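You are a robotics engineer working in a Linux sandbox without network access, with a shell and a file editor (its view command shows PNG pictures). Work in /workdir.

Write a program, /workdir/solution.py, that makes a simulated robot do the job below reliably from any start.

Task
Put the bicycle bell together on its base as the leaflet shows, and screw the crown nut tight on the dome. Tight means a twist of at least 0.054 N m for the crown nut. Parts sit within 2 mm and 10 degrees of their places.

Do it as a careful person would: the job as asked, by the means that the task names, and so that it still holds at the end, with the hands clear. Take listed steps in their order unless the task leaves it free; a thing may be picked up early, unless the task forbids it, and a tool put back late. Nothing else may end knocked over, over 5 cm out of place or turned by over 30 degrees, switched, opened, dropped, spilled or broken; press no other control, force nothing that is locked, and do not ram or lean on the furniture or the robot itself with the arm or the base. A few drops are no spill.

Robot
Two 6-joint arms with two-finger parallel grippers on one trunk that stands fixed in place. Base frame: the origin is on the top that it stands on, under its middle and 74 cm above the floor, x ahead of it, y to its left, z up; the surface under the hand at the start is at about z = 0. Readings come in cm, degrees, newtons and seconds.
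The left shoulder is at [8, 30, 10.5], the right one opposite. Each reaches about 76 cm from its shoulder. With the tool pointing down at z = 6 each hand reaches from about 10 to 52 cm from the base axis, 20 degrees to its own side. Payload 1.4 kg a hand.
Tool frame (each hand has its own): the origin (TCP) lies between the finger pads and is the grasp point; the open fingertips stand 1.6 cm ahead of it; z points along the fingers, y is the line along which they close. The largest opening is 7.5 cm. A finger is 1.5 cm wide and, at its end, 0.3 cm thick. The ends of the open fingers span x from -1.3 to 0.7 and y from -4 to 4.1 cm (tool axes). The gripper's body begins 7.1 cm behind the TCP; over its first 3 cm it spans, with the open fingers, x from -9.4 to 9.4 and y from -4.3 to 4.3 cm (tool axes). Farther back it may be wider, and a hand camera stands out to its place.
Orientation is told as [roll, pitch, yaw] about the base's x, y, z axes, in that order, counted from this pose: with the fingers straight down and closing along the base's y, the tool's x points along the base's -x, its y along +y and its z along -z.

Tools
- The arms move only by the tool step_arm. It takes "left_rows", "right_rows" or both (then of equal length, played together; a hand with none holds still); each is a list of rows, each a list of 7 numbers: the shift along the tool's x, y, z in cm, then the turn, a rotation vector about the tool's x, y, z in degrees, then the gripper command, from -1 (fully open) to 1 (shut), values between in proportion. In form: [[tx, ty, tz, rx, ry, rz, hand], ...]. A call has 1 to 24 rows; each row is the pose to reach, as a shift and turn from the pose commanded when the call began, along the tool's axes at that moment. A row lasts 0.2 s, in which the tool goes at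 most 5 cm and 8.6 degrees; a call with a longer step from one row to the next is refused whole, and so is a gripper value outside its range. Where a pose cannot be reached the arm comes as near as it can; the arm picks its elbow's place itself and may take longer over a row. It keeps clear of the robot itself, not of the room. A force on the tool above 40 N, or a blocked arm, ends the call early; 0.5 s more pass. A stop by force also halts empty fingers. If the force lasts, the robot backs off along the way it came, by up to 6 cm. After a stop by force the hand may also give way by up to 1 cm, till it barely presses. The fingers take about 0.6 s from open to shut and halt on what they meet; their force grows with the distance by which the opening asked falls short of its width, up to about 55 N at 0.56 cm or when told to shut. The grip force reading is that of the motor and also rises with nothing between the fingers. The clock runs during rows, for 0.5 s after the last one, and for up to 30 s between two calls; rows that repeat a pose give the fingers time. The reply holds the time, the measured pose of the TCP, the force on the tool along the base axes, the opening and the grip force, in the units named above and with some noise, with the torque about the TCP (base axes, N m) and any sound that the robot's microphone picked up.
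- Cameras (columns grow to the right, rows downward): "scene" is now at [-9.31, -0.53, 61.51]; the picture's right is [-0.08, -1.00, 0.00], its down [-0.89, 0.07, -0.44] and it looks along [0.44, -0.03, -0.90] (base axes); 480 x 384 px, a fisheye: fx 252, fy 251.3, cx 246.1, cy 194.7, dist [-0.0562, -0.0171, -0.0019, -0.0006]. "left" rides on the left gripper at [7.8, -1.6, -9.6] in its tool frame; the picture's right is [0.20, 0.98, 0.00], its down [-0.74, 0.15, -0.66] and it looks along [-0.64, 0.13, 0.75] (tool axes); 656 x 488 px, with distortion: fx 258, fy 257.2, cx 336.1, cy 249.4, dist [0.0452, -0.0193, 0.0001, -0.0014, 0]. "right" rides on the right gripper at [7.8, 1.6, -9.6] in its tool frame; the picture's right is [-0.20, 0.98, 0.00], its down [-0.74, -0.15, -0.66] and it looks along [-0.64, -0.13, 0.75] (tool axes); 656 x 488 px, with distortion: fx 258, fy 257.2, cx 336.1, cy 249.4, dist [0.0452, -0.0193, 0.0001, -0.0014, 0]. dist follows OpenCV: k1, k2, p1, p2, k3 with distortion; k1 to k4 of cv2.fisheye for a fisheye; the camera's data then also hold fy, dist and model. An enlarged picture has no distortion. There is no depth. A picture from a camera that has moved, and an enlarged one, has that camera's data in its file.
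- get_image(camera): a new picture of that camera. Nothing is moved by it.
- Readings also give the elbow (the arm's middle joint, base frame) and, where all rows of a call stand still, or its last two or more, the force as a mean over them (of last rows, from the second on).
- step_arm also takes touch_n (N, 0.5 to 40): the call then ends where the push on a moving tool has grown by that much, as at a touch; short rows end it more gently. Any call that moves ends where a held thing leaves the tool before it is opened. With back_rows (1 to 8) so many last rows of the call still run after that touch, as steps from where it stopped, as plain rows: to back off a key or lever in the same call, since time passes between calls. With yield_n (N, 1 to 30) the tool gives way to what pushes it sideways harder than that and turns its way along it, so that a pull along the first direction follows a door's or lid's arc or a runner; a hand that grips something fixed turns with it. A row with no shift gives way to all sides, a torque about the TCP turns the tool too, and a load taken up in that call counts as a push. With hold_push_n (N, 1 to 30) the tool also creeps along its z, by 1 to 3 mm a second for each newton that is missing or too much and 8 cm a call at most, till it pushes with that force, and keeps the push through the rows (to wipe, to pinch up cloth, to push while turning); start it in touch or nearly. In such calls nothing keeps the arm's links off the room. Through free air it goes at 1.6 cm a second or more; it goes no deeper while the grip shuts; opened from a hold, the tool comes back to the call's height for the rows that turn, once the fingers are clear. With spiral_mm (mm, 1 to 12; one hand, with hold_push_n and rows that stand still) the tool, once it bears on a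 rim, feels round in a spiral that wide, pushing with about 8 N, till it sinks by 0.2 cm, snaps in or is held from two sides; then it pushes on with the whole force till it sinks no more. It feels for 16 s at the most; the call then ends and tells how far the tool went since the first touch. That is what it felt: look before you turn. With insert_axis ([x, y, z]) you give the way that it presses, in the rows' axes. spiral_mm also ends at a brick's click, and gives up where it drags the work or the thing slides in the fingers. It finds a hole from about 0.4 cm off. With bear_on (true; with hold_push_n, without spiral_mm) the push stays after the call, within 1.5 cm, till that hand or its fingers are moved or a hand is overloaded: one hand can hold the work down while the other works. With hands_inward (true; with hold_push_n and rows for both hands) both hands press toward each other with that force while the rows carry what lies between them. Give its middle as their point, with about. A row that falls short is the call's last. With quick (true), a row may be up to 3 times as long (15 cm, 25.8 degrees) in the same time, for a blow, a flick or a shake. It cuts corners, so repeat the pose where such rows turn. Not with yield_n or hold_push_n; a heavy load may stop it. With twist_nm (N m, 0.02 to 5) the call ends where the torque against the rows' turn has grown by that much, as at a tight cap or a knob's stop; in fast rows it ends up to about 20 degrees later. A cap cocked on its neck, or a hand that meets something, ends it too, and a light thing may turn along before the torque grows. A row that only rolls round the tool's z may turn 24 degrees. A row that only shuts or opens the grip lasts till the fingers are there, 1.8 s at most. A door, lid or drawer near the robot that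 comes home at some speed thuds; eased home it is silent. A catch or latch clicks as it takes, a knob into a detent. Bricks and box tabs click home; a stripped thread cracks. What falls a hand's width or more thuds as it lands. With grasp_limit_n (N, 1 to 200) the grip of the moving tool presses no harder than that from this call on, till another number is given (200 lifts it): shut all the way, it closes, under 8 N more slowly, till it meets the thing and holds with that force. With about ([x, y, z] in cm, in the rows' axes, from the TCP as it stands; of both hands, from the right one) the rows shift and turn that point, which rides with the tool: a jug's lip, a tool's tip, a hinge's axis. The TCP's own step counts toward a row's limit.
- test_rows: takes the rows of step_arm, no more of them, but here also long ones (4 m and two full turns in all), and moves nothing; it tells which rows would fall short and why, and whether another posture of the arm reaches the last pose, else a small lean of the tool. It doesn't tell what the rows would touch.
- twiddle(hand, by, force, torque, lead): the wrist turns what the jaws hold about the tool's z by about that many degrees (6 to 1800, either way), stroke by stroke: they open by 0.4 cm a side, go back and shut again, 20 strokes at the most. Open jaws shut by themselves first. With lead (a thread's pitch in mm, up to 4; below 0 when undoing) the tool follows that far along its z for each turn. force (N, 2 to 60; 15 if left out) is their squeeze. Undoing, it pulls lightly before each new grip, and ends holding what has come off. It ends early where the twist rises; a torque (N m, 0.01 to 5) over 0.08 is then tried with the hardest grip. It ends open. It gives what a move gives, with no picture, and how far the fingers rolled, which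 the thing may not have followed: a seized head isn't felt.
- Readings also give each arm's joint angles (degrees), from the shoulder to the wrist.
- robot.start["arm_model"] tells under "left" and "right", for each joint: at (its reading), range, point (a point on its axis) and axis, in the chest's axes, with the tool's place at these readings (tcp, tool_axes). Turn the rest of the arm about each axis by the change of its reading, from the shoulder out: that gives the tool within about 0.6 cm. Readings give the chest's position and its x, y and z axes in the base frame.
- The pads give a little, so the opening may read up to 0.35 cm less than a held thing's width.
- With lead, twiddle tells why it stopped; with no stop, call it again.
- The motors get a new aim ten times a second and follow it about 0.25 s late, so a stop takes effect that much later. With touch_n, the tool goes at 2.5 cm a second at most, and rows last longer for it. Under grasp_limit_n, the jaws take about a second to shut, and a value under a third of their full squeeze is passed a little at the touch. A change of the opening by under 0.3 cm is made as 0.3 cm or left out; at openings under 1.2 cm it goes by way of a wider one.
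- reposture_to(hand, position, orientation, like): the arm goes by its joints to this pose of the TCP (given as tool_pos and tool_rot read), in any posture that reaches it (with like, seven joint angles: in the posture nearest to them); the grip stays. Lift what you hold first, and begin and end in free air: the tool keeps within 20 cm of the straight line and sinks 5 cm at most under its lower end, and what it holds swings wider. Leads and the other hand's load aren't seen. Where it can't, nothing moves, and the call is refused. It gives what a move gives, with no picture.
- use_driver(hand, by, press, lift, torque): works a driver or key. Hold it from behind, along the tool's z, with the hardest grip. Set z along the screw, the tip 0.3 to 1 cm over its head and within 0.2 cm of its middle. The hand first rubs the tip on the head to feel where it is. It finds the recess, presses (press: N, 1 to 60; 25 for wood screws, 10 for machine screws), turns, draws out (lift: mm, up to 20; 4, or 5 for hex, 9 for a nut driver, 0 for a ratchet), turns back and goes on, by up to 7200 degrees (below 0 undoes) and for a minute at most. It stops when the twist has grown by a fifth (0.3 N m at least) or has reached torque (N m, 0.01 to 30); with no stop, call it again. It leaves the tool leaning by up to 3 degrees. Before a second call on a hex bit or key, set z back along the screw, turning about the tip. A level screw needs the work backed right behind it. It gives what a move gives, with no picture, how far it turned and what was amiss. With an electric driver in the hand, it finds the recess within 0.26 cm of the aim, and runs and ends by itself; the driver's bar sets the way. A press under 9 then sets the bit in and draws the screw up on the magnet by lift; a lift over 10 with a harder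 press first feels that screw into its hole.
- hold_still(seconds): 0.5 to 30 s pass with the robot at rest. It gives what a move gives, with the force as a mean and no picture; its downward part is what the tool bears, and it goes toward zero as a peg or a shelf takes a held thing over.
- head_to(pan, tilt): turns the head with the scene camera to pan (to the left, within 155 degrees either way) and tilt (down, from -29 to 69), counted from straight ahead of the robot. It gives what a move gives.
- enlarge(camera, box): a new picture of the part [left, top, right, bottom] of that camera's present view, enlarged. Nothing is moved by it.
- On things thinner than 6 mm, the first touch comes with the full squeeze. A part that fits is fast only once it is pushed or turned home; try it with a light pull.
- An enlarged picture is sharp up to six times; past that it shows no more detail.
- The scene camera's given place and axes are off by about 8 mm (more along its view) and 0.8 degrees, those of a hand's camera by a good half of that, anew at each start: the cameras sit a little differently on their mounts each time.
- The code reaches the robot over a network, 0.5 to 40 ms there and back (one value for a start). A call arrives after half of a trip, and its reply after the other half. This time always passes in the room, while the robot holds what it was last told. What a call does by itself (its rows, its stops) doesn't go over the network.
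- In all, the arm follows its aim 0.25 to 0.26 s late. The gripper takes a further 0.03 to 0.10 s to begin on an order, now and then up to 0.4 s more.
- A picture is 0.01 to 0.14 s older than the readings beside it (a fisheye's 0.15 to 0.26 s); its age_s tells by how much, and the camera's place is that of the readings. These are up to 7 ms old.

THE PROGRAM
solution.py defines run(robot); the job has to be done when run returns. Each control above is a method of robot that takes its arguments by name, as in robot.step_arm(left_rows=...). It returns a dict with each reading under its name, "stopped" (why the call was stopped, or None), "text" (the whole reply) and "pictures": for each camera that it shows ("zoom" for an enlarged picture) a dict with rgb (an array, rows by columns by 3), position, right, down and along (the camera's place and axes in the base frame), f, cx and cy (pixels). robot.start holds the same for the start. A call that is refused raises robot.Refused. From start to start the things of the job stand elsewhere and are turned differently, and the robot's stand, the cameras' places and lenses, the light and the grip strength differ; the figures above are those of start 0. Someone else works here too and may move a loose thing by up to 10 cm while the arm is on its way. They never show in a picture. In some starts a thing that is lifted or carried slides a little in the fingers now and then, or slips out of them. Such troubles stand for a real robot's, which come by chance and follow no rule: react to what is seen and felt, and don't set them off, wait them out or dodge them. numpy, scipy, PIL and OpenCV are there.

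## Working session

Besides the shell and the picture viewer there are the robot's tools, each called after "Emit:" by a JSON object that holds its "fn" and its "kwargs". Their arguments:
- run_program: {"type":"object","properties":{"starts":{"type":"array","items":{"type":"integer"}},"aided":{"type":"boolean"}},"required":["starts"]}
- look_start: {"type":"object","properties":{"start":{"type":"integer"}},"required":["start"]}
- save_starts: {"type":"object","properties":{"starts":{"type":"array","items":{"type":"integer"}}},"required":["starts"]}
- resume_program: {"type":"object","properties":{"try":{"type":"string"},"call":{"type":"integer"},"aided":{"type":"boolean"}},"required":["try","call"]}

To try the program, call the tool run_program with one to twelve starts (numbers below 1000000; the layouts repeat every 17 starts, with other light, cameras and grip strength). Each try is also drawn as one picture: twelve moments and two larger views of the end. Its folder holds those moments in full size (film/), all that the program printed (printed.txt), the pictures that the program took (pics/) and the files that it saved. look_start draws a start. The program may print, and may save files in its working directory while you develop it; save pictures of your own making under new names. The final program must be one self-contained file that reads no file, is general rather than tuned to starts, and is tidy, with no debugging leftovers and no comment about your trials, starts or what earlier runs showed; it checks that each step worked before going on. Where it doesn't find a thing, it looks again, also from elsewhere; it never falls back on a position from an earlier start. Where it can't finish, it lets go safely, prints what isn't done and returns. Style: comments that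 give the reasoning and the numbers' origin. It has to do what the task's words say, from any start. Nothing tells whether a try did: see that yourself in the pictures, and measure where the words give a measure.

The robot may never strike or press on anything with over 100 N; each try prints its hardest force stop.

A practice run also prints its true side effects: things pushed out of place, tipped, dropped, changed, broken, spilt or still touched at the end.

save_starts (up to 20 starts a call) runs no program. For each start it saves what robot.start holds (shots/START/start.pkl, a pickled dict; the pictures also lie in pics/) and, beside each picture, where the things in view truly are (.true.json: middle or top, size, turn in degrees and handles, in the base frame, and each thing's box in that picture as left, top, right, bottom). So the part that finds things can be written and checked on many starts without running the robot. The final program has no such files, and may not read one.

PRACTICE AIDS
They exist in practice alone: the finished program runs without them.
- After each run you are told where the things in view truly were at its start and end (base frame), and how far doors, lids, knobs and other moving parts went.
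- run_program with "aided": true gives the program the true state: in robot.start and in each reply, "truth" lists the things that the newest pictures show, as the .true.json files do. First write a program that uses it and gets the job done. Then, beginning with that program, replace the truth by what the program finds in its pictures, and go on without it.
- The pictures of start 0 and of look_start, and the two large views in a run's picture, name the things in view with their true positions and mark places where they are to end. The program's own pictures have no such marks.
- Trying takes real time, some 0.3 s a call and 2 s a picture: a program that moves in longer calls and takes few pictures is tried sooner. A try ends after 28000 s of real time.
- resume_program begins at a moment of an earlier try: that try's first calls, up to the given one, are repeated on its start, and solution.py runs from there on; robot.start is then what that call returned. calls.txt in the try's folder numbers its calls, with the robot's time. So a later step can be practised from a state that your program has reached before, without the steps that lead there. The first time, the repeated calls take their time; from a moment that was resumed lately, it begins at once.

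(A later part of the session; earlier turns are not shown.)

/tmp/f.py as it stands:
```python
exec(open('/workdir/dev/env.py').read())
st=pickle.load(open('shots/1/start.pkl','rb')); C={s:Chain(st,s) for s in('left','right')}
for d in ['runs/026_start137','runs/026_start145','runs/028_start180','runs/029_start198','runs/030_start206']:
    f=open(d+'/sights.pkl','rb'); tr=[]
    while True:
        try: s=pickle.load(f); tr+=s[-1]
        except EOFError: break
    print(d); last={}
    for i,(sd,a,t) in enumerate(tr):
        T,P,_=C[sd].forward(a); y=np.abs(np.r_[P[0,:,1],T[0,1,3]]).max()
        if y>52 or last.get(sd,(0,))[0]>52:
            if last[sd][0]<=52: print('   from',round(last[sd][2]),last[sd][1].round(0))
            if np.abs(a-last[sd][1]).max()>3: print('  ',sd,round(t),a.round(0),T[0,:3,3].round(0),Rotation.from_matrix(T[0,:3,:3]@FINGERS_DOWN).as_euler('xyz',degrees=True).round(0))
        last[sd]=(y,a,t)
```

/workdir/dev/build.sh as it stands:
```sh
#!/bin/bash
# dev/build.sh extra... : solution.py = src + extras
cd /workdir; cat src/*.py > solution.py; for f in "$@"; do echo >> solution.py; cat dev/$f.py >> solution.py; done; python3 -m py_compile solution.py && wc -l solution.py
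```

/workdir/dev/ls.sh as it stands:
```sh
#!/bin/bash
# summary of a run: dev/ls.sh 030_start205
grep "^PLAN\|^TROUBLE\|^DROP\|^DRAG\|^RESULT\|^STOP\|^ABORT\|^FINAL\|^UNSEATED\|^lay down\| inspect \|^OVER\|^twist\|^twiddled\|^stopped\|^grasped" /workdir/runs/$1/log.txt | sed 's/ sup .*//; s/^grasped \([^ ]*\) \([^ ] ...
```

```bash
cd /workdir && cat dev/x3* dev/x4* 2>/dev/null | head -150; diff -ru dev/src_034 src | head -200
```

```text
import pickle,time
np.set_printoptions(precision=2,suppress=True,linewidth=200)
LOGF=open('log.txt','w'); NN=[0]; SIGHTS=open('sights.pkl','wb'); TRAIL=[]
def log(*a): print(*a,file=LOGF,flush=True)
def bgr(pic,gamma=.7): return np.clip((pic.rgb/255)**gamma*255,0,255).astype(np.uint8)[:,:,::-1].copy()
def rpy_of(T): return Rotation.from_matrix(T[:3,:3]@FINGERS_DOWN).as_euler('xyz',degrees=True).round(0)
_read=Arm.read
def _read2(self,reply):
    _read(self,reply); TRAIL.append((self.side,self.angles.copy(),reply.get('time_s',0)))
    if 'sound' in reply['text']: log('SOUND',[l for l in reply['text'].split('\n') if 'sound' in l])
Arm.read=_read2
def note(*w):
    if len(w)>2 and isinstance(w[2],Fit):
        f=w[2]; NN[0]+=1; log(f'#{NN[0]} t{TRAIL[-1][2]:.0f} c{time.process_time():.0f}',w[0],w[1],f'sup {f.support:.2f} n {f.count}',offset(w[3],f.T))
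        if len(w)>7:
            a=w[7]; pickle.dump((a.side,a.angles,a.tool,f.T,w[3],f.covariance,f.support,TRAIL[:]),SIGHTS); SIGHTS.flush(); del TRAIL[:-1]
        if len(w)>4 and (w[0]!='base' or f.support<.6) and not (w[0]=='watch' and f.support>.7 and NN[0]%4):
            for k,pic in enumerate(w[4]):
                im=bgr(pic); P=visible_edges(pic,w[5],f.T,w[6],250)[2]
                for u in np.round(pic.pixels(apply(f.T,P))).astype(int): im[u[1],u[0]]=(0,255,0)
                cv2.imwrite(f'n{NN[0]:03d}_{k}.jpg',im,[1,90])
            pickle.dump(([(p.camera,p.f,p.centre,p.cast) for p in w[4]],w[1],f.T,w[3]),open(f'n{NN[0]:03d}.pkl','wb'))
    elif w[0]=='PLAN':
        h=w[2]; log('PLAN',w[1],h.arm.side,f'm{h.merit:.2f} sl{w[3]} pl{h.play:.2f} as{h.aside:.2f}',h.start[:3,3],f't{tilt_of(h.start):.0f}',rpy_of(h.start@inv(h.held)),'TURN' if h.goal is None else rpy_of(h.goal@inv(h.held)),apply(inv(h.held),(0.06,0,TIP)))
    elif w[0]=='stopped': log('stopped',[l for l in w[1].split('\n') if not l.startswith(('left_','right_','chest','head'))])
    elif w[0]=='oracle':
        if 'fall short' in w[1]: log('oracle',w[1].replace('\n','; ')[:400])
    elif w[0]=='lag':
        if norm(w[1][:3])>.4 or norm(w[1][3:])>1.5: log(*w)
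    elif w[0]=='ribs': pass
    else: log(*w)
def truth(robot,name): return ([t for t in robot.start['truth'] if t['name']==name]+[None])[0]
_pi=Picks.__init__; _forced=[0]
def _pi2(self,room,arms,part,start,play=TAKE_PLAY,slack=0.0,skew=0.0):
    _pi(self,room,arms,part,start,play,slack,skew)
    near=part.name=='lever spring' and norm(room.clouds['leaflet']-start[:3,3],axis=1).min()<5.5
    if near and not _forced[0] and not skew and slack<0.2:
        for m in self.merits.values(): m[:]=-np.inf
    if near and skew and max(m.max() for m in self.merits.values())>-np.inf or near and slack>0.2: _forced[0]=1
Picks.__init__=_pi2
import traceback
_print=print
def print(*a,**k):
    if 'Traceback' in traceback.format_exc() and not isinstance(__import__('sys').exc_info()[1],Trouble): log(traceback.format_exc())
    _print(*a,**k)
diff -ru dev/src_034/25_parts.py src/25_parts.py
--- dev/src_034/25_parts.py	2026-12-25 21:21:30.502071798 +0000
+++ src/25_parts.py	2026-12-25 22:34:30.514816215 +0000
@@ -7,6 +7,7 @@
 BLACK, GREY = [(-0.15, -0.3, -9), (0.24, 0.2, -0.2)], [(-0.2, -0.13, -9), (0.14, 0.3, 0.05)]
 CHROME = [(-9, -0.15, -0.2), (0.11, 9, 9)]
 TAKE_PLAY, RELEASE_PLAY = 0.7, 0.4  # how much wider than a part the fingers are before and after holding it
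+MOST_PLAY = 1.4  # the same before holding it, where there is room
 CARRY_FORCE, FULL_FORCE = 20, 55  # N: a third of the full squeeze is ample for parts of a few grams
 
 
diff -ru dev/src_034/55_plan.py src/55_plan.py
--- dev/src_034/55_plan.py	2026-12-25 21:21:30.502115328 +0000
+++ src/55_plan.py	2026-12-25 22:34:30.514699635 +0000
@@ -10,13 +10,14 @@
 class Hold:
     """A way to hold a part: `held` is its pose in the tool's axes, `start` and `goal` are its poses before and after.
 
-    `play` is how much wider than the part the fingers are as they come down around it, and `aside` is how
-    far their middle then lies beside the part's.
+    `play` is how much wider than the part the fingers are as they come down around it, `aside` is how
+    far their middle then lies beside the part's, and `skew` is the turn that they give it as they shut.
     """
 
     def __init__(self, arm, part, grip, start, goal, merit):
         self.arm, self.part, self.start, self.goal, self.merit = arm, part, start, goal, merit
-        self.held, self.width, self.play, self.aside = inv(part.grips[grip]), part.widths[grip], TAKE_PLAY, 0.0
+        self.held, self.width = inv(part.grips[grip]), part.widths[grip]
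+        self.play, self.aside, self.skew = TAKE_PLAY, 0.0, np.eye(4)
 
     @property
     def tool(self):
@@ -71,27 +72,31 @@
     return merits
 
 
-def rate_grips(room, arm, part, poses, usable, play, lift, slack=0.0):
-    """The same for each usable grip of the part, in each of its poses."""
-    merits = np.full((len(part.grips), len(poses)), -np.inf)
-    tools = (poses[None] @ part.grips[usable, None]).reshape(-1, 4, 4)
-    widths = np.repeat(part.widths[usable], len(poses))
-    merits[usable] = rate_tools(room, arm, part, tools, widths, play, lift, slack=slack).reshape(-1, len(poses))
+def rate_grips(room, arm, part, tools, usable, play, lift, slack=0.0):
+    """The same for each usable grip of the part, given a row of poses of the tool for each grip."""
+    merits, count = np.full(tools.shape[:2], -np.inf), tools.shape[1]
+    tools, widths = tools[usable].reshape(-1, 4, 4), np.repeat(part.widths[usable], count)
+    merits[usable] = rate_tools(room, arm, part, tools, widths, play, lift, slack=slack).reshape(-1, count)
     return merits
 
 
 class Picks:
-    """All the ways in which the hands can take a part from where it lies."""
+    """All the ways in which the hands can take a part from where it lies, with the hand rolled by `skew` degrees."""
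 
-    def __init__(self, room, arms, part, start, play=TAKE_PLAY, slack=0.0):
-        self.room, self.part, self.starts, self.play = room, part, start @ part.spins, play
-        usable = np.ones(len(part.grips), bool)
-        self.merits = {arm: rate_grips(room, arm, part, self.starts, usable, play, 1.5, slack) for arm in arms}
+    def __init__(self, room, arms, part, start, play=TAKE_PLAY, slack=0.0, skew=0.0):
+        self.room, self.part, self.starts, self.play, self.skew = room, part, start @ part.spins, play, pose(turn=skew * UP)
+        grips, usable = part.grips @ self.skew, np.ones(len(part.grips), bool)
+        if skew:
+            # Only the spring's coil, 0.58 cm wide, is slim enough to swing into line as the fingers shut.
+            gaps = hand_gap(in_axes_of(grips, thinned(part.dots, 0.2)), 0.58 + play, 0.58 + play, 7.0).min(1)
+            usable = (part.widths < 0.6) & (gaps > 0.15)
+        self.tools = self.starts @ grips[:, None]
+        self.merits = {arm: rate_grips(room, arm, part, self.tools, usable, play, 1.5, slack) for arm in arms}
         self.shunned = {arm: np.zeros(self.merits[arm].shape, bool) for arm in arms}
 
     def shun(self, arm, tool, for_good=False):
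         """Makes the ways within 1.5 cm and 25 degrees of one that has failed count less; the second time, not at all."""
-        D = inv(tool) @ self.starts[None] @ self.part.grips[:, None]
+        D = inv(tool) @ self.tools
         like = (norm(D[..., :3, 3], axis=-1) < 1.5) & (np.einsum("...ii", D) > 2 + 2 * np.cos(np.radians(25)))
         self.merits[arm][like] -= np.where(self.shunned[arm][like] | for_good, np.inf, 1.0)
         self.shunned[arm] |= like
@@ -100,7 +105,8 @@
         """The best of the holds, with as much play as there is room for; or None."""
         hold = max((hold for hold in holds if hold.merit > -np.inf), key=lambda hold: hold.merit, default=None)
         if hold:
-            extras, spare = np.linspace(0, (1.4 - self.play) / 2, 7), []
+            hold.held, hold.skew = inv(self.skew) @ hold.held, self.skew
+            extras, spare = np.linspace(0, (MOST_PLAY - self.play) / 2, 7), []
             for side in (1, -1):
                 tools = np.array([shifted(hold.tool, 0.25 * UP) @ pose((0, side * extra / 2, 0)) for extra in extras])
                 wide = hold.width + self.play + extras
@@ -116,7 +122,8 @@
         """The best way to bring the part to that pose with one grip, or None."""
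         part, goals, holds = self.part, goal @ self.part.spins, []
         for arm, taking in self.merits.items():
-            putting = rate_grips(self.room, arm, part, goals, (taking.max(1) > -np.inf) & usable, RELEASE_PLAY, lift)
+            putting = rate_grips(self.room, arm, part, goals @ part.grips[:, None], (taking.max(1) > -np.inf) & usable,
+                                 RELEASE_PLAY, lift)
             # With the fingers closing along x, the other hand's camera sees between them from the side.
             putting += 0.3 * np.abs(part.grips[:, :3, 1] @ goals[:, 0, :3].T)
             merits = taking.max(1) + putting.max(1) - part.flaws
diff -ru dev/src_034/60_job.py src/60_job.py
--- dev/src_034/60_job.py	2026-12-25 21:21:30.502131008 +0000
+++ src/60_job.py	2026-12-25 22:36:45.434113496 +0000
@@ -11,7 +11,8 @@
         self.tried = {part: [] for part in self.parts}  # the ways in which each part has been gone for
         self.stirred = False  # whether a loose part has been in the cup since the fitted ones were last seen
         self.twist_felt = None  # on the nut, once it is tight
-        self.mishaps = (Trouble, robot.Refused)
+        # An odd picture or pose may also leave the numerics nothing to work on; that, too, spoils only the one attempt.
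+        self.mishaps = (Trouble, robot.Refused, ValueError, IndexError, cv2.error)
 
     def seat_of(self, part):
         """Where the part belongs, given how those before it lie."""
@@ -104,14 +105,18 @@
         return picks.for_goal(shifted(self.seat_of(part), part.drop * UP), part.rise - part.drop + 0.3, usable)
 
     def choose(self, part, T):
-        """The best hold for the part. Only where there is no other may the fingers come close to things, or brush them."""
-        for play, slack in ((TAKE_PLAY, 0.0), (0.4, 0.0), (0.16, 0.04), (0.16, 0.25)):
-            picks = Picks(self.room, self.arms, part, T, play, slack)
+        """The best hold for the part.
+
+        Only where there is no other may the fingers come close to things, take the part askew, or brush things.
+        """
+        for play, slack, skew in ((TAKE_PLAY, 0, 0), (0.4, 0, 0), (0.16, 0.04, 0), (MOST_PLAY, 0, 28), (MOST_PLAY, 0, -28),
+                                  (0.16, 0.25, 0)):
+            picks = Picks(self.room, self.arms, part, T, play, slack, skew)
             for way in self.tried[part]:
                 picks.shun(*way)
             hold = self.way_in(picks) or picks.for_turning()
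             if hold:
-                note("PLAN", part.name, hold, slack)
+                note("PLAN", part.name, hold, slack + skew)
                 return hold
         raise Stuck(f"no hand can take the {part.name} as it lies")
 
@@ -167,6 +172,7 @@
         planned, hold.held = hold.held, inv(arm.tool) @ hold.start
         # The fingers bring the part to their middle as they shut.
         hold.held[1, 3] += (apply(planned, part.middle) - apply(hold.held, part.middle))[1] + hold.aside
+        hold.held = hold.skew @ hold.held
         arm.grasp(CARRY_FORCE)
         note("grasped", arm.width, hold.width, offset(planned, inv(arm.tool) @ hold.start))
         if not hold.firm:
@@ -378,6 +384,7 @@
             if height > nut.drop:
                 arm.nudge((nut.drop - 0.08 - height) * UP, pace=0.3)
                 height = -self.check_hold()[0, 2]
+        lowest = height
         while idle < 3:
             reply = self.robot.twiddle(hand=arm.side, by=720, force=25, torque=0.08, lead=0.7)
             self.hold = None  # From the first stroke on it sits on the post.
@@ -386,13 +393,13 @@
             arm.aim, bears = arm.reading, reply["stopped"] and arm.width > 1
             arm.open_to(hold.width + TAKE_PLAY)
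             fit = self.watch(arm, nut, shifted(self.seat_of(nut), max(height - 0.1, 0) * UP), 0.3, 4.0)
-            before, height = height, -self.misses(nut, fit.T)[0, 2]
+            height = -self.misses(nut, fit.T)[0, 2]
             note("twiddled", reply["text"][reply["text"].find("fingers rolled"):].replace("\n", "; "), "height", height, arm.angles[5], arm.width)
             if fit.support < 0.5 or not self.engaged(nut, fit.T):
                 raise Trouble("the nut doesn't take the thread")
             if height < 0.06 and bears:
                 return
-            idle = idle + 1 if height > before - 0.03 else 0
+            idle, lowest = idle + 1 if height > lowest - 0.03 else 0, min(lowest, height)
             self.reach_for_nut(hold, height)
         if height > 0.1:
             raise Trouble("the nut doesn't go further down")
@@ -499,7 +506,7 @@
                 step()
                 return True
             except self.mishaps as trouble:
-                print(f"Then: {trouble}.")
+                print(f"A step failed: {trouble}.")
         return False
 
     def assemble(self):
@@ -529,7 +536,8 @@
 def run(robot):
     job = Job(robot)
     try:
-        job.survey()
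+        if not job.persist(job.survey):
+            raise Trouble("the table can't be surveyed")
         job.assemble()
         print("The bell is put together.")
     except job.mishaps as trouble:
```

```bash
cd /workdir && dev/build.sh x3 x4 && rm -rf dev/src_035 && cp -r src dev/src_035
```

```text
2781 solution.py
```

Emit:
{"fn": "run_program", "kwargs": {"starts": [272,274,276,278,279,281,282,284,285,286,287,299]}}

```text
start 272: the program ran to its end; ended at 985 s after 849 calls; force stops 0; side effects: none; picture: runs/035_start272/film.png
truly, at the start (base frame, cm): thumb lever middle [38.7, 11.5, 2.2], turned -90.0 degrees; rotor arm middle [22.1, -1.4, 1.0], turned -146.0 degrees; bell dome middle [34.1, -20.1, 1.7], turned -92.0 degrees; crown nut middle [42.3, -5.4, 1.4], turned 138.0 degrees; bell leaflet middle [57.9, 7.7, 13.3], turned -85.0 degrees; bell base middle [33.0, -2.0, 5.7], turned -90.0 degrees; bell board middle [33.0, -2.0, 1.0], turned -90.0 degrees
truly, at the end (base frame, cm): thumb lever middle [30.9, -2.0, 7.6], turned -90.0 degrees; bell dome middle [33.0, -2.0, 8.6], turned 11.0 degrees; crown nut middle [33.0, -2.0, 10.2], turned 38.0 degrees; bell base middle [33.0, -2.0, 5.6], turned -90.0 degrees; bell board middle [33.0, -2.0, 1.0], turned -90.0 degrees; inner tube box middle [44.0, 75.0, -4.8], turned -97.0 degrees
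The crown nut is tight: the wrist felt 0.10 N m.
The bell is put together.

start 274: the program ran to its end; ended at 1125 s after 971 calls; force stops 0; side effects: none; picture: runs/035_start274/film.png
truly, at the start (base frame, cm): thumb lever middle [38.7, 6.5, 2.2], turned -90.0 degrees; lever spring middle [42.2, 14.9, 0.3], turned 38.0 degrees; rotor arm middle [20.5, -11.0, 1.0], turned -133.0 degrees; bell dome middle [36.4, -18.5, 2.0], turned -56.0 degrees; crown nut middle [32.1, -26.5, 0.5], turned -144.0 degrees; bell base middle [33.0, -7.0, 5.6], turned -90.0 degrees; bell board middle [33.0, -7.0, 1.0], turned -90.0 degrees; bell leaflet middle [56.7, -4.8, 13.3], turned -93.0 degrees; inner tube box middle [44.0, 70.0, -4.8], turned -97.0 degrees
truly, at the end (base frame, cm): thumb lever middle [30.9, -7.0, 7.6], turned -91.0 degrees; lever spring middle [33.1, -5.8, 7.7], turned 9.0 degrees; bell dome middle [33.0, -7.0, 8.6], turned -77.0 degrees; crown nut middle [33.0, -7.0, 10.2], turned -163.0 degrees; bell base middle [33.0, -7.0, 5.6], turned -91.0 degrees; bell board middle [33.0, -7.0, 1.0], turned -90.0 degrees; inner tube box middle [44.0, 70.0, -4.8], turned -97.0 degrees
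At the bell dome: the right hand stopped short (stopped in row 5 (right hand): the held thing left the tool; the commanded pose is now the measured one).
At the crown nut: the right hand stopped short (stopped in row 9 (right hand): the held thing left the tool; the commanded pose is now the measured one).
The crown nut is tight: the wrist felt 0.14 N m.
The bell is put together.

start 276: the program ran to its end; ended at 1379 s after 1211 calls; force stops 0; side effects: none; picture: runs/035_start276/film.png
truly, at the start (base frame, cm): thumb lever middle [38.7, 11.5, 2.2], turned -90.0 degrees; lever spring middle [41.7, 17.0, 0.3], turned -139.0 degrees; rotor arm middle [17.6, -3.7, 1.0], turned 156.0 degrees; bell dome middle [41.3, -0.4, 2.0], turned 96.0 degrees; crown nut middle [40.9, -14.5, 1.4], turned 45.0 degrees; bell leaflet middle [59.0, -8.7, 13.3], turned -92.0 degrees; bell base middle [33.0, -2.0, 5.6], turned -90.0 degrees; bell board middle [33.0, -2.0, 1.0], turned -90.0 degrees
truly, at the end (base frame, cm): thumb lever middle [30.7, -1.9, 7.6], turned -91.0 degrees; lever spring middle [32.9, -0.7, 7.7], turned -172.0 degrees; bell dome middle [32.8, -1.9, 8.5], turned 72.0 degrees; crown nut middle [32.8, -1.9, 10.2], turned -15.0 degrees; bell base middle [32.8, -1.9, 5.6], turned -91.0 degrees; bell board middle [32.9, -2.0, 1.0], turned -90.0 degrees; inner tube box middle [44.0, 75.0, -4.8], turned -97.0 degrees
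At the rotor arm: the rotor arm isn't where it was seen.
The crown nut is tight: the wrist felt 0.16 N m.
The bell is put together.

start 278: the program ran to its end; ended at 1105 s after 989 calls; force stops 0; side effects: none; picture: runs/035_start278/film.png
truly, at the start (base frame, cm): lever spring middle [40.6, -11.7, 1.2], turned -45.0 degrees; rotor arm middle [23.4, -1.7, 1.9], turned 142.0 degrees; bell dome middle [41.6, -35.0, 1.1], turned -8.0 degrees; crown nut middle [31.3, -34.3, 0.5], turned 170.0 degrees; bell base middle [33.0, -12.0, 5.7], turned -90.0 degrees; bell board middle [33.0, -12.0, 1.0], turned -90.0 degrees; bell leaflet middle [57.9, -6.8, 13.3], turned -85.0 degrees; inner tube box middle [44.0, 65.0, -4.8], turned -97.0 degrees
truly, at the end (base frame, cm): thumb lever middle [30.9, -12.1, 7.6], turned -91.0 degrees; bell dome middle [33.0, -12.1, 8.6], turned 102.0 degrees; crown nut middle [33.0, -12.1, 10.2], turned 31.0 degrees; bell base middle [33.0, -12.1, 5.6], turned -90.0 degrees; bell board middle [33.0, -12.0, 1.0], turned -90.0 degrees; inner tube box middle [44.0, 65.0, -4.8], turned -97.0 degrees; inner tube box middle [44.0, 74.5, -4.8], turned -90.0 degrees
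At the lever spring: the lever spring isn't where it was seen.
At the bell dome: the bell dome doesn't sit in its place.
The crown nut is tight: the wrist felt 0.13 N m.
The bell is put together.

start 279: the program ran to its end; ended at 1182 s after 1023 calls; force stops 0; side effects: none; picture: runs/035_start279/film.png
truly, at the start (base frame, cm): thumb lever middle [38.7, 21.5, 2.2], turned -90.0 degrees; lever spring middle [35.2, 30.9, 0.3], turned 67.0 degrees; double gear middle [32.0, 21.5, 1.8], turned -90.0 degrees; keeper link middle [32.0, 16.5, 1.9], turned 0.0 degrees; rotor arm middle [18.1, 16.3, 1.0], turned -119.0 degrees; bell dome middle [34.0, -10.2, 1.7], turned -136.0 degrees; crown nut middle [40.5, 12.0, 1.4], turned 30.0 degrees; bell leaflet middle [57.6, 13.5, 13.3], turned -90.0 degrees; bell base middle [33.0, 8.0, 5.7], turned -90.0 degrees; bell board middle [33.0, 8.0, 1.0], turned -90.0 degrees
truly, at the end (base frame, cm): thumb lever middle [30.9, 8.0, 7.6], turned -91.0 degrees; lever spring middle [33.1, 9.2, 7.7], turned 7.0 degrees; double gear middle [33.3, 6.7, 7.4], turned 178.0 degrees; keeper link middle [32.5, 7.3, 7.9], turned 138.0 degrees; bell dome middle [33.0, 8.0, 8.5], turned -165.0 degrees; crown nut middle [33.0, 8.0, 10.2], turned 116.0 degrees; bell base middle [33.0, 8.0, 5.6], turned -91.0 degrees; bell board middle [33.0, 8.0, 1.0], turned -90.0 degrees; bell leaflet middle [57.6, 13.5, 13.3], turned -90.0 degrees
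The crown nut is tight: the wrist felt 0.14 N m.
The bell is put together.

start 281: the program ran to its end; ended at 1222 s after 988 calls; force stops 0; side effects: none; picture: runs/035_start281/film.png
truly, at the start (base frame, cm): lever spring middle [38.8, 7.7, 0.3], turned 74.0 degrees; rotor arm middle [20.7, -10.2, 1.9], turned -64.0 degrees; bell dome middle [29.2, -17.8, 2.0], turned 12.0 degrees; crown nut middle [36.3, -29.8, 0.5], turned -20.0 degrees; bell leaflet middle [52.8, -11.4, 13.3], turned -87.0 degrees; bell base middle [28.0, -7.0, 5.7], turned -90.0 degrees; bell board middle [28.0, -7.0, 1.0], turned -90.0 degrees; inner tube box middle [39.0, 70.0, -4.8], turned -97.0 degrees
truly, at the end (base frame, cm): thumb lever middle [25.8, -7.0, 7.6], turned -90.0 degrees; lever spring middle [28.0, -5.7, 7.7], turned 7.0 degrees; bell dome middle [27.9, -7.0, 8.6], turned 177.0 degrees; crown nut middle [27.9, -7.0, 10.2], turned 139.0 degrees; bell base middle [27.9, -7.0, 5.6], turned -91.0 degrees; bell board middle [28.0, -7.0, 1.0], turned -90.0 degrees; inner tube box middle [39.0, 70.0, -4.8], turned -97.0 degrees; bell leaflet middle [52.8, -11.4, 13.3], turned -87.0 degrees
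At the crown nut: the fingers don't get around the crown nut.
The crown nut is tight: the wrist felt 0.12 N m.
The bell is put together.

start 282: the program ran to its end; ended at 1416 s after 1266 calls; force stops 0; side effects: none; picture: runs/035_start282/film.png
truly, at the start (base frame, cm): lever spring middle [38.8, -17.6, 0.9], turned 148.0 degrees; rotor arm middle [14.6, 4.5, 1.0], turned 157.0 degrees; bell dome middle [31.8, -29.8, 1.1], turned -12.0 degrees; crown nut middle [34.7, -9.2, 1.4], turned 136.0 degrees; bell leaflet middle [51.8, -12.6, 13.3], turned -93.0 degrees; bell base middle [28.0, -7.0, 5.7], turned -90.0 degrees; bell board middle [28.0, -7.0, 1.0], turned -90.0 degrees; inner tube box middle [39.0, 70.0, -4.8], turned -97.0 degrees
truly, at the end (base frame, cm): thumb lever middle [25.8, -6.9, 7.6], turned -91.0 degrees; bell dome middle [27.9, -6.9, 8.5], turned -30.0 degrees; crown nut middle [27.9, -6.9, 10.2], turned 37.0 degrees; bell base middle [27.9, -6.9, 5.6], turned -92.0 degrees; bell board middle [28.0, -7.0, 1.0], turned -90.0 degrees; bell leaflet middle [51.8, -12.6, 13.3], turned -93.0 degrees; inner tube box middle [39.0, 70.0, -4.8], turned -97.0 degrees
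The crown nut is tight: the wrist felt 0.14 N m.
The bell is put together.

start 284: the program ran to its end; ended at 1440 s after 1300 calls; force stops 0; side effects: none; picture: runs/035_start284/film.png
truly, at the start (base frame, cm): thumb lever middle [38.7, 11.5, 2.2], turned -90.0 degrees; lever spring middle [41.8, -13.4, 1.2], turned -153.0 degrees; rotor arm middle [25.0, 3.6, 1.9], turned -158.0 degrees; bell dome middle [31.6, -23.5, 1.1], turned 118.0 degrees; crown nut middle [42.9, -8.2, 1.4], turned -7.0 degrees; bell leaflet middle [57.0, -9.3, 13.3], turned -89.0 degrees; bell base middle [33.0, -2.0, 5.7], turned -90.0 degrees; bell board middle [33.0, -2.0, 1.0], turned -90.0 degrees
truly, at the end (base frame, cm): thumb lever middle [30.8, -2.0, 7.6], turned -91.0 degrees; bell dome middle [32.9, -2.0, 8.5], turned -121.0 degrees; crown nut middle [32.9, -2.0, 10.2], turned -137.0 degrees; bell base middle [32.9, -2.0, 5.6], turned -92.0 degrees; bell board middle [33.0, -2.0, 1.0], turned -90.0 degrees; inner tube box middle [44.0, 75.0, -4.8], turned -97.0 degrees; bell leaflet middle [57.0, -9.3, 13.3], turned -89.0 degrees
The crown nut is tight: the wrist felt 0.13 N m.
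The bell is put together.

start 285: the program ran to its end; ended at 1355 s after 1183 calls; force stops 0; side effects: none; picture: runs/035_start285/film.png
truly, at the start (base frame, cm): thumb lever middle [38.7, 11.5, 2.2], turned -90.0 degrees; lever spring middle [31.8, 17.2, 0.3], turned 1.0 degrees; double gear middle [32.0, 11.5, 1.8], turned -90.0 degrees; rotor arm middle [20.2, -1.7, 1.0], turned 3.0 degrees; bell dome middle [32.9, -13.0, 2.0], turned 65.0 degrees; crown nut middle [44.0, 8.2, 0.7], turned 91.0 degrees; bell leaflet middle [58.1, -8.0, 13.3], turned -88.0 degrees; bell base middle [33.0, -2.0, 5.7], turned -90.0 degrees; bell board middle [33.0, -2.0, 1.0], turned -90.0 degrees
truly, at the end (base frame, cm): thumb lever middle [30.8, -1.8, 7.6], turned -91.0 degrees; lever spring middle [32.9, -0.6, 7.7], turned 8.0 degrees; double gear middle [33.2, -3.2, 7.4], turned -139.0 degrees; bell dome middle [32.9, -1.8, 8.6], turned -130.0 degrees; crown nut middle [32.9, -1.8, 10.2], turned -7.0 degrees; bell base middle [32.9, -1.8, 5.6], turned -91.0 degrees; bell board middle [33.0, -1.9, 1.0], turned -90.0 degrees; inner tube box middle [44.0, 75.0, -4.8], turned -97.0 degrees
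At the bell dome: the bell dome doesn't sit in its place.
The crown nut is tight: the wrist felt 0.11 N m.
The bell is put together.

start 286: the program ran to its end; ended at 1113 s after 905 calls; force stops 0; side effects: none; picture: runs/035_start286/film.png
truly, at the start (base frame, cm): thumb lever middle [38.7, 21.5, 2.2], turned -90.0 degrees; lever spring middle [37.0, -10.4, 0.3], turned 68.0 degrees; double gear middle [32.0, 21.5, 1.8], turned -90.0 degrees; keeper link middle [32.0, 16.5, 1.9], turned 0.0 degrees; rotor arm middle [18.9, 3.2, 1.0], turned 62.0 degrees; bell dome middle [41.5, 8.6, 2.0], turned -95.0 degrees; bell base middle [33.0, 8.0, 5.6], turned -90.0 degrees; bell board middle [33.0, 8.0, 1.0], turned -90.0 degrees; bell leaflet middle [59.1, 3.9, 13.3], turned -82.0 degrees
truly, at the end (base frame, cm): thumb lever middle [30.9, 8.0, 7.6], turned -92.0 degrees; double gear middle [33.2, 6.7, 7.4], turned 146.0 degrees; keeper link middle [32.5, 7.4, 7.9], turned -41.0 degrees; bell dome middle [33.0, 8.0, 8.6], turned 132.0 degrees; crown nut middle [33.0, 8.0, 10.2], turned -151.0 degrees; bell base middle [33.0, 8.0, 5.6], turned -90.0 degrees; bell board middle [33.0, 8.0, 1.0], turned -90.0 degrees
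The crown nut is tight: the wrist felt 0.13 N m.
The bell is put together.

start 287: the program ran to its end; ended at 1127 s after 1036 calls; force stops 0; side effects: none; picture: runs/035_start287/film.png
truly, at the start (base frame, cm): thumb lever middle [38.7, 21.5, 2.2], turned -90.0 degrees; lever spring middle [38.1, 29.7, 0.3], turned 142.0 degrees; double gear middle [32.0, 21.5, 1.8], turned -90.0 degrees; keeper link middle [32.0, 16.5, 1.9], turned 0.0 degrees; rotor arm middle [19.6, 19.8, 1.0], turned 62.0 degrees; bell dome middle [38.1, -13.5, 1.1], turned 87.0 degrees; bell base middle [33.0, 8.0, 5.7], turned -90.0 degrees; bell board middle [33.0, 8.0, 1.0], turned -90.0 degrees; bell leaflet middle [57.8, 0.9, 13.3], turned -90.0 degrees
truly, at the end (base frame, cm): thumb lever middle [31.0, 8.1, 7.6], turned -91.0 degrees; lever spring middle [33.2, 9.3, 7.7], turned -170.0 degrees; double gear middle [33.3, 6.7, 7.4], turned -168.0 degrees; keeper link middle [32.6, 7.4, 7.9], turned -41.0 degrees; bell dome middle [33.1, 8.1, 8.6], turned -102.0 degrees; crown nut middle [33.1, 8.1, 10.2], turned -69.0 degrees; bell base middle [33.1, 8.1, 5.6], turned -91.0 degrees; bell board middle [33.0, 8.0, 1.0], turned -90.0 degrees
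The crown nut is tight: the wrist felt 0.16 N m.
The bell is put together.

start 299: the program ran to its end; ended at 1398 s after 1115 calls; force stops 0; side effects: none; picture: runs/035_start299/film.png
truly, at the start (base frame, cm): thumb lever middle [33.7, 6.5, 2.2], turned -90.0 degrees; lever spring middle [38.8, -17.6, 0.9], turned 148.0 degrees; rotor arm middle [14.6, 4.5, 1.0], turned 157.0 degrees; bell dome middle [31.8, -29.8, 1.1], turned -12.0 degrees; bell leaflet middle [51.8, -12.6, 13.3], turned -93.0 degrees; bell base middle [28.0, -7.0, 5.7], turned -90.0 degrees; bell board middle [28.0, -7.0, 1.0], turned -90.0 degrees; inner tube box middle [39.0, 70.0, -4.8], turned -97.0 degrees
truly, at the end (base frame, cm): thumb lever middle [25.9, -6.9, 7.6], turned -87.0 degrees; bell dome middle [28.0, -6.9, 8.6], turned 110.0 degrees; crown nut middle [28.0, -6.9, 10.2], turned 23.0 degrees; bell base middle [28.0, -6.9, 5.6], turned -90.0 degrees; bell board middle [28.0, -6.9, 1.0], turned -90.0 degrees; bell leaflet middle [51.8, -12.6, 13.3], turned -93.0 degrees; inner tube box middle [39.0, 70.0, -4.8], turned -97.0 degrees
At the lever spring: the fingers missed the lever spring.
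At the keeper link: the right hand stopped short (stopped in row 2 (right hand): the held thing left the tool; the commanded pose is now the measured one).
A step failed: the right hand stopped short (stopped in row 4 (right hand): the held thing left the tool; the commanded pose is now the measured one).
At the keeper link: the keeper link can't go in as it is held.
The crown nut is tight: the wrist felt 0.15 N m.
The bell is put together.
```

```bash
cd /workdir && for s in 281 282 284 299; do echo "=== $s"; grep -n -A12 "PLAN lever spring" runs/035_start$s/log.txt | grep -E "PLAN|grasped|Traceback|stopped" ; done; grep -l Traceback runs/035_*/log.txt; for d in runs/035_*; do echo $d; grep FINAL $d/log.txt; done
```

```text
=== 281
107:PLAN lever spring left m0.84 sl0.25 pl0.43 as-0.13 [38.91  7.33  0.01] t0 [-6. -0. 73.] [-6.  0.  9.] [ 0.9  -0.15  0.19]
119-grasped 0.53 0.58 [-0.    0.03 -0.08  0.09  0.01 -1.29]
=== 282
92:PLAN lever spring right m-0.16 sl28 pl1.40 as0.00 [ 38.73 -17.71   0.52] t22 [  4.   1. 120.] TURN [0.87 0.   0.18]
118:PLAN lever spring left m2.27 sl0 pl1.40 as0.00 [28.18 16.14  0.03] t0 [ -0.  -0. -18.] [0. 0. 9.] [0.9  0.   0.18]
130-grasped 0.55 0.58 [-0.02 -0.12  0.01  0.15 -0.1  -0.01]
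=== 284
95:PLAN lever spring right m1.33 sl0 pl1.40 as0.00 [ 41.85 -13.43   0.91] t0 [-6. -5. 27.] [-6. -5.  9.] [-0.29 -0.01  0.18]
=== 299
93:PLAN lever spring right m0.22 sl28 pl1.40 as0.00 [ 38.25 -17.08   0.51] t24 [  2.   1. 124.] TURN [0.86 0.   0.18]
120:PLAN lever spring right m-6.12 sl0 pl1.17 as0.00 [ 36.57 -19.75   1.41] t131 [  1. -36.  96.] TURN [-0.   -0.18  0.12]
147:PLAN lever spring left m2.23 sl0 pl1.40 as0.00 [35.52 18.35  0.02] t0 [   0.    0. -109.] [0. 0. 9.] [0.9  0.   0.18]
159-grasped 0.51 0.58 [ 0.02 -0.08 -0.02 -0.34  0.17 -0.02]
runs/035_start272
FINAL thumb lever [ 0.03 -0.   -0.   -0.11  0.14  0.13] 0.7649638984065529
FINAL lever spring [ 0.06 -0.    0.02  0.41 -0.06  0.21] 0.7910862040294282
FINAL double gear [-0.01 -0.02  0.01  0.36 -0.02 -0.  ] 0.7609560626864479
FINAL keeper link [ 0.   -0.03  0.02 -0.47 -0.03  0.09] 0.9114327425675061
FINAL rotor arm [-0.01 -0.    0.04  0.07 -0.    0.09] 0.8092761335463557
FINAL first striker ring [-0.12  0.   -0.02  0.08 -2.82 -0.  ] 0.7860485425360207
FINAL second striker ring [-0.02  0.    0.04 -0.24  0.26  0.  ] 0.8215932828520772
FINAL bell dome [0.   0.   0.01 0.01 0.13 0.  ] 0.7607090262624355
FINAL crown nut [-0.01  0.01  0.01  0.29  0.28  0.  ] 0.794743006344351
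runs/035_start274
FINAL thumb lever [-0.01  0.   -0.   -0.13  0.05 -0.8 ] 0.7722156434894795
FINAL lever spring [-0.03  0.02  0.01  0.3   0.12  0.45] 0.7800099954805529
FINAL double gear [-0.01 -0.    0.01 -0.13 -0.09 -0.  ] 0.7881118008262322
FINAL keeper link [-0.01 -0.02  0.01 -0.23  0.01  0.13] 0.9313285445387303
FINAL rotor arm [-0.   -0.02  0.04 -0.33  0.03  0.09] 0.8333938796671928
FINAL first striker ring [ 0.01 -0.01 -0.02 -0.26  2.46  0.  ] 0.8425505140456123
FINAL second striker ring [-0.06  0.03  0.04  0.05 -0.2  -0.  ] 0.8343846721482293
FINAL bell dome [ 0.08  0.   -0.01  0.21 -2.16  0.  ] 0.7985618403332133
FINAL crown nut [ 0.08 -0.01  0.02  0.2   0.14  0.  ] 0.7962976600955443
runs/035_start276
FINAL thumb lever [-0.02 -0.   -0.   -0.18  0.03  0.12] 0.7655421087741455
FINAL lever spring [-0.03 -0.    0.02 -0.58 -0.07  0.18] 0.7862837834661894
FINAL double gear [-0.01 -0.    0.01 -0.02  0.23 -0.  ] 0.8164144806764531
FINAL keeper link [ 0.02 -0.02  0.01 -0.14 -0.01 -0.04] 0.9272476465028479
FINAL rotor arm [ 0.01  0.01  0.05  0.4  -0.    0.14] 0.8463409732185377
FINAL first striker ring [ 0.07 -0.02 -0.02  0.21  2.56 -0.  ] 0.8121625648035589
FINAL second striker ring [-0.02  0.    0.03 -0.01 -0.09 -0.  ] 0.827779521314903
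FINAL bell dome [ 0.02 -0.01  0.01 -0.17 -0.07  0.  ] 0.784518379231945
FINAL crown nut [ 0.01 -0.01 -0.05 -0.17  0.33  0.  ] 0.8108169420588638
runs/035_start278
FINAL thumb lever [-0.01 -0.01  0.   -0.08 -0.05 -0.02] 0.8130607716501762
FINAL lever spring [-0.   -0.04  0.02  0.5  -0.07 -0.2 ] 0.7960687404888686
FINAL double gear [ 0.    0.01  0.01 -0.19  0.11  0.  ] 0.7825478404123343
FINAL keeper link [ 0.02 -0.02  0.01 -0.26 -0.05 -0.19] 0.9302188210583168
FINAL thumb lever [ 0.03 -0.   -0.   -0.27  0.08 -0.48] 0.836153206807577
FINAL rotor arm [-0.01 -0.01  0.04 -0.53 -0.07 -0.07] 0.8477011560123564
FINAL first striker ring [ 0.1  -0.04 -0.02  0.54  2.37  0.  ] 0.8133832762515298
FINAL second striker ring [ 0.   -0.07  0.04  0.11 -0.01 -0.  ] 0.828402149307803
FINAL bell dome [-0.09 -0.04  0.01 -1.42  3.11 -0.  ] 0.7730258375622684
FINAL bell dome [-0.02 -0.03  0.01 -1.4   0.88  0.  ] 0.7622560727161501
FINAL crown nut [-0.02 -0.02  0.   -0.32  0.1  -0.  ] 0.8460798021861612
runs/035_start279
FINAL thumb lever [ 0.02  0.   -0.   -0.26  0.06 -0.26] 0.7888681418963087
FINAL lever spring [ 0.05  0.01  0.02 -0.48 -0.12 -0.98] 0.7621223204450546
FINAL double gear [-0.02 -0.    0.02  0.14 -0.02  0.  ] 0.7954365367374695
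FINAL keeper link [ 0.03  0.01  0.01 -0.    0.04  0.06] 0.9287774233738015
FINAL rotor arm [-0.01  0.02  0.04  0.06  0.01  0.25] 0.8441199460422508
FINAL first striker ring [-0.08 -0.03 -0.01  0.48 -2.22 -0.  ] 0.793794928251311
FINAL second striker ring [ 0.09  0.    0.03 -0.05  0.01  0.  ] 0.8220361356324598
FINAL bell dome [-0.02 -0.   -0.01 -0.27  0.42  0.  ] 0.7526889636436457
FINAL crown nut [ 0.04  0.   -0.02  0.32  0.68 -0.  ] 0.8547821591132984
runs/035_start281
FINAL thumb lever [-0.01 -0.01 -0.   -0.22 -0.12  0.29] 0.7972662585217976
FINAL lever spring [-0.03  0.    0.01 -0.45 -0.26 -0.46] 0.7916424323073593
FINAL double gear [-0.02 -0.    0.01 -0.07  0.26  0.  ] 0.7734101997916425
FINAL keeper link [ 0.03  0.01  0.01 -0.15 -0.07  0.09] 0.9370043458282062
FINAL rotor arm [-0.01 -0.02  0.04 -0.55  0.04 -0.35] 0.8021914659868435
FINAL first striker ring [ 0.1   0.05 -0.02 -0.08  2.36 -0.  ] 0.8206919167451245
FINAL second striker ring [-0.04 -0.    0.04  0.27  0.07  0.  ] 0.8326122344540439
FINAL bell dome [-0.   -0.01  0.   -0.46  0.11  0.  ] 0.8131771342411774
FINAL crown nut [ 0.01 -0.01  0.   -0.37 -0.11 -0.  ] 0.7954898517789674
runs/035_start282
FINAL thumb lever [ 0.   -0.02 -0.   -0.05 -0.01  0.13] 0.8113902434139463
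FINAL lever spring [-0.02 -0.06  0.02  0.02 -0.28 -0.11] 0.7951129851686044
FINAL double gear [-0.02 -0.01  0.01 -0.06 -0.17 -0.  ] 0.7713519328134312
FINAL keeper link [-0.01 -0.01  0.01 -0.17 -0.01 -0.07] 0.9290796286281796
FINAL rotor arm [-0.   -0.03  0.04 -0.28 -0.03 -0.02] 0.8456022331383849
FINAL first striker ring [ 0.11  0.02 -0.02 -0.1   2.46  0.  ] 0.826736897668248
FINAL second striker ring [-0.04  0.03  0.04  0.25  0.14  0.  ] 0.8169216726916914
FINAL bell dome [-0.01  0.02  0.01  0.54  0.44  0.  ] 0.81939454747055
FINAL crown nut [ 0.01  0.   -0.05 -0.25  0.53 -0.  ] 0.8234947299127717
runs/035_start284
FINAL thumb lever [ 0.01  0.01 -0.   -0.12  0.14 -0.49] 0.7801900183182204
FINAL lever spring [-0.03  0.07  0.01  1.71 -0.07 -0.64] 0.7192888784666692
FINAL double gear [-0.01  0.02  0.01  0.02  0.1  -0.  ] 0.8127921371609524
FINAL keeper link [ 0.02  0.02  0.01 -0.34 -0.08  0.14] 0.9277582897520918
FINAL rotor arm [-0.    0.01  0.04 -0.41 -0.01 -0.03] 0.806790715797507
FINAL first striker ring [ 0.09 -0.01 -0.02  0.5   2.5  -0.  ] 0.8337648774269941
FINAL second striker ring [-0.03 -0.06  0.04 -0.32 -0.08  0.  ] 0.8256157894534812
FINAL bell dome [ 0.02  0.01  0.    0.21 -0.27  0.  ] 0.7758180533286555
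FINAL crown nut [ 0.02 -0.   -0.05  0.03  0.11  0.  ] 0.7861238814081816
runs/035_start285
FINAL thumb lever [ 0.01  0.   -0.   -0.14  0.17 -0.37] 0.7967243602594475
FINAL lever spring [-0.07 -0.    0.02 -0.72 -0.07 -0.07] 0.8003938115075243
FINAL double gear [ 0.   -0.02  0.01  0.03  0.06 -0.  ] 0.8200242749542827
FINAL keeper link [ 0.03  0.    0.01 -0.13 -0.02  0.08] 0.9208418520402422
FINAL rotor arm [ 0.02  0.01  0.04  0.54 -0.01 -0.07] 0.841699786466617
FINAL first striker ring [ 0.    0.01 -0.02 -0.47 -2.82 -0.  ] 0.794436961689774
FINAL second striker ring [-0.01  0.    0.04  0.02 -0.1   0.  ] 0.8237338865675995
FINAL bell dome [-0.04 -0.09 -0.   -2.95  1.2  -0.  ] 0.7822813538370742
FINAL bell dome [ 0.01 -0.02  0.   -0.51  0.15  0.  ] 0.799638726017652
FINAL crown nut [ 0.04 -0.02 -0.04  0.22 -0.37 -0.  ] 0.7921408728272346
runs/035_start286
FINAL thumb lever [ 0.01  0.02 -0.   -0.06  0.18 -1.17] 0.7662062828576853
FINAL lever spring [ 0.    0.    0.02 -0.11 -0.08 -0.15] 0.8118486198961804
FINAL double gear [ 0.    0.01  0.01 -0.04 -0.13  0.  ] 0.7629001909485075
FINAL keeper link [-0.03 -0.    0.01  0.12 -0.15 -0.21] 0.9019980624024291
FINAL rotor arm [-0.01  0.02  0.04  0.24  0.05 -0.08] 0.789503315938432
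FINAL first striker ring [-0.11 -0.02 -0.02  0.12 -2.28  0.  ] 0.772758249387741
FINAL second striker ring [ 0.01 -0.01  0.03  0.1   0.12 -0.  ] 0.7994863117442589
FINAL bell dome [-0.    0.   -0.    0.22  0.05  0.  ] 0.7618491769945573
FINAL crown nut [-0.    0.01  0.    0.21 -0.15  0.  ] 0.7721426890054955
runs/035_start287
FINAL thumb lever [-0.   -0.01 -0.   -0.08  0.13 -0.92] 0.7845751999764129
FINAL lever spring [ 0.04  0.01  0.03 -0.56 -0.55  1.2 ] 0.7810117739496335
FINAL double gear [ 0.02  0.01  0.02 -0.04  0.23 -0.  ] 0.7572081229720199
FINAL keeper link [-0.01  0.01  0.02  0.57 -0.3   0.02] 0.903057052342643
FINAL rotor arm [-0.02  0.02  0.04  0.39 -0.04 -0.03] 0.8157078393252153
FINAL first striker ring [-0.1   0.01 -0.02  0.24 -2.54  0.  ] 0.7926680051997707
FINAL second striker ring [ 0.08  0.04  0.03 -0.08  0.18 -0.  ] 0.8036719777978915
FINAL bell dome [ 0.02 -0.01 -0.01 -0.23 -0.19  0.  ] 0.7351383259923443
FINAL crown nut [ 0.01 -0.01  0.01  0.28 -0.15  0.  ] 0.7800848688787065
runs/035_start299
FINAL thumb lever [-0.02  0.    0.   -0.18 -0.1  -0.15] 0.7922664670548425
FINAL lever spring [-0.05  0.02  0.02  0.03 -0.1  -0.47] 0.8186233019533575
FINAL double gear [-0.02  0.01  0.01  0.05 -0.01 -0.  ] 0.782904554331903
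FINAL keeper link [ 0.02 -0.02  0.01 -0.1  -0.02 -0.12] 0.9140498797332274
FINAL rotor arm [ 0.01 -0.02  0.04 -0.33 -0.04 -0.  ] 0.8335760393841745
FINAL first striker ring [ 0.09  0.02 -0.02  0.18  2.46 -0.  ] 0.8249217511157962
FINAL second striker ring [-0.07  0.03  0.04  0.22 -0.06  0.  ] 0.8211878990832301
FINAL bell dome [-0.01 -0.01  0.   -0.55  0.35 -0.  ] 0.8384177676517498
FINAL crown nut [-0.02 -0.02  0.    0.03  0.39  0.  ] 0.8520188411553866
```

```bash
cd /workdir && W=150 dev/ls.sh 035_start299 | head -120
```

```text
#28 t86 c44 inspect thumb lever 1.18 t0
PLAN thumb lever right m3.51 sl0 pl1.40 as0.00 [33.97 6.95 1.72] t0 [-0. -5. 90.] [ 0. -5. 90.] [-2.65 0.03 0.32]
grasped 0.8 0.91
FINAL thumb lever [-0.02 0. 0. -0.18 -0.1 -0.15] 0.7922664670548425
#58 t154 c68 inspect lever spring 0.94 t24
PLAN lever spring right m0.22 sl28 pl1.40 as0.00 [ 38.25 -17.08 0.51] t24 [ 2. 1. 124.] TURN [0.86 0. 0.18]
grasped 0.0 0.58
TROUBLE lever spring the fingers missed the lever spring
#68 t208 c82 inspect lever spring 0.95 t131
PLAN lever spring right m-6.12 sl0 pl1.17 as0.00 [ 36.57 -19.75 1.41] t131 [ 1. -36. 96.] TURN [-0. -0.18 0.12]
grasped 3.12 3.22
lay down lever spring [34.66 18.24 5.48] 42.06031504829895
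#78 t274 c96 inspect lever spring 1.02 t0
PLAN lever spring left m2.23 sl0 pl1.40 as0.00 [35.52 18.35 0.02] t0 [ 0. 0. -109.] [0. 0. 9.] [0.9 0. 0.18]
grasped 0.51 0.58
FINAL lever spring [-0.05 0.02 0.02 0.03 -0.1 -0.47] 0.8186233019533575
#108 t339 c109 inspect double gear 2.82 t0
PLAN double gear right m3.64 sl0 pl1.40 as0.00 [26.47 6.91 1.51] t0 [-0. 0. 7.] [ 0. 0. 97.] [0. 0. 0.25]
grasped 1.71 1.8
FINAL double gear [-0.02 0.01 0.01 0.05 -0.01 -0. ] 0.782904554331903
#146 t424 c124 inspect keeper link 2.09 t0
PLAN keeper link right m3.45 sl0 pl1.40 as0.00 [26.48 1.94 1.74] t0 [ 0. 0. 90.] [ 0. 0. 49.] [0. 0. 0.04]
grasped 2.78 2.88
stopped in row 2 (right hand): the held thing left the tool; the commanded pose is now the measured one']
TROUBLE keeper link the right hand stopped short (stopped in row 2 (right hand): the held thing left the tool; the commanded pose is now the measured 
stopped in row 4 (right hand): the held thing left the tool; the commanded pose is now the measured one']
#162 t494 c142 inspect keeper link 1.82 t36
PLAN keeper link right m0.03 sl0.04 pl1.40 as0.00 [26.74 -8.39 7.52] t37 [ 35. 10. -24.] TURN [0.85 0. 0.05]
grasped 0.66 0.77
lay down keeper link [29.18 15. 1.79] 8.537736462515939e-07
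#181 t582 c153 inspect keeper link 2.06 t0
#192 t621 c160 inspect keeper link 2.04 t0
PLAN keeper link left m2.86 sl0 pl1.40 as0.00 [28.07 16.04 0.03] t0 [-0. -0. 50.] [ 0. 0. -131.] [0. 0. 0.04]
grasped 2.77 2.88
TROUBLE keeper link the keeper link can't go in as it is held
lay down keeper link [28.01 15.86 1.83] 0.0
#205 t693 c168 inspect keeper link 2.02 t0
PLAN keeper link left m2.85 sl0 pl1.40 as0.00 [28.02 15.84 0.02] t0 [ -0. -0. -90.] [ 0. 0. -131.] [0. 0. 0.04]
grasped 2.77 2.88
FINAL keeper link [ 0.02 -0.02 0.01 -0.1 -0.02 -0.12] 0.9140498797332274
#242 t766 c186 inspect rotor arm 2.03 t0
PLAN rotor arm right m3.47 sl0 pl1.40 as0.00 [14.05 4.82 0.03] t0 [ 0. -0. 157.] [ 0. 0. 90.] [0. 0. 0.85]
grasped 1.04 1.11
FINAL rotor arm [ 0.01 -0.02 0.04 -0.33 -0.04 -0. ] 0.8335760393841745
#286 t843 c200 inspect first striker ring 1.58 t0
PLAN first striker ring right m3.71 sl0 pl1.17 as0.00 [ 21.31 -15.13 1.72] t0 [ 0. -0. 11.] [ 0. 0. 90.] [ 0. 0. -0.04]
grasped 1.2 1.3
FINAL first striker ring [ 0.09 0.02 -0.02 0.18 2.46 -0. ] 0.8249217511157962
#317 t912 c222 inspect second striker ring 1.60 t0
PLAN second striker ring right m3.71 sl0 pl1.40 as0.00 [ 21.34 -20.12 1.74] t0 [ 0. -0. 0.] [ 0. 0. 91.] [ 0. 0. -0.04]
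grasped 1.21 1.3
FINAL second striker ring [-0.07 0.03 0.04 0.22 -0.06 0. ] 0.8211878990832301
#352 t986 c258 inspect bell dome 1.28 t0
PLAN bell dome right m3.81 sl0 pl1.40 as0.00 [ 31.4 -29.36 0.03] t0 [ 0. 0. -66.] [ 0. 0. 60.] [0. 0. 0.17]
grasped 5.68 5.8
FINAL bell dome [-0.01 -0.01 0. -0.55 0.35 -0. ] 0.8384177676517498
#392 t1066 c268 inspect crown nut 1.33 t0
PLAN crown nut right m3.72 sl0 pl1.40 as0.00 [34.21 -8.77 0.91] t0 [ 0. 0. -33.] [ 0. 0. 105.] [0. 0. 0.17]
grasped 1.33 1.42
twiddled fingers rolled: 720.0; strokes: 7 height 0.33846609842854924 -54.97589211181139 2.25
twiddled fingers rolled: 720.0; strokes: 6 height 0.19555467945709992 -57.61686475510308 2.21
twiddled fingers rolled: 720.0; strokes: 6 height 0.05229649132862946 -59.305574310608066 2.21
twiddled fingers rolled: 220.0; strokes: 4; stopped: the twist at the wrist rose to the torque asked for height 0.0055370891794179755 -38.977224108813
twist 0.1 0.14433487341122206 0.0022846003894800362 -31.675775069539466 1.28
twist 0.1 0.15080410930265498 0.01591084207253192 -24.362639875893333 1.29
FINAL crown nut [-0.02 -0.02 0. 0.03 0.39 0. ] 0.8520188411553866
```

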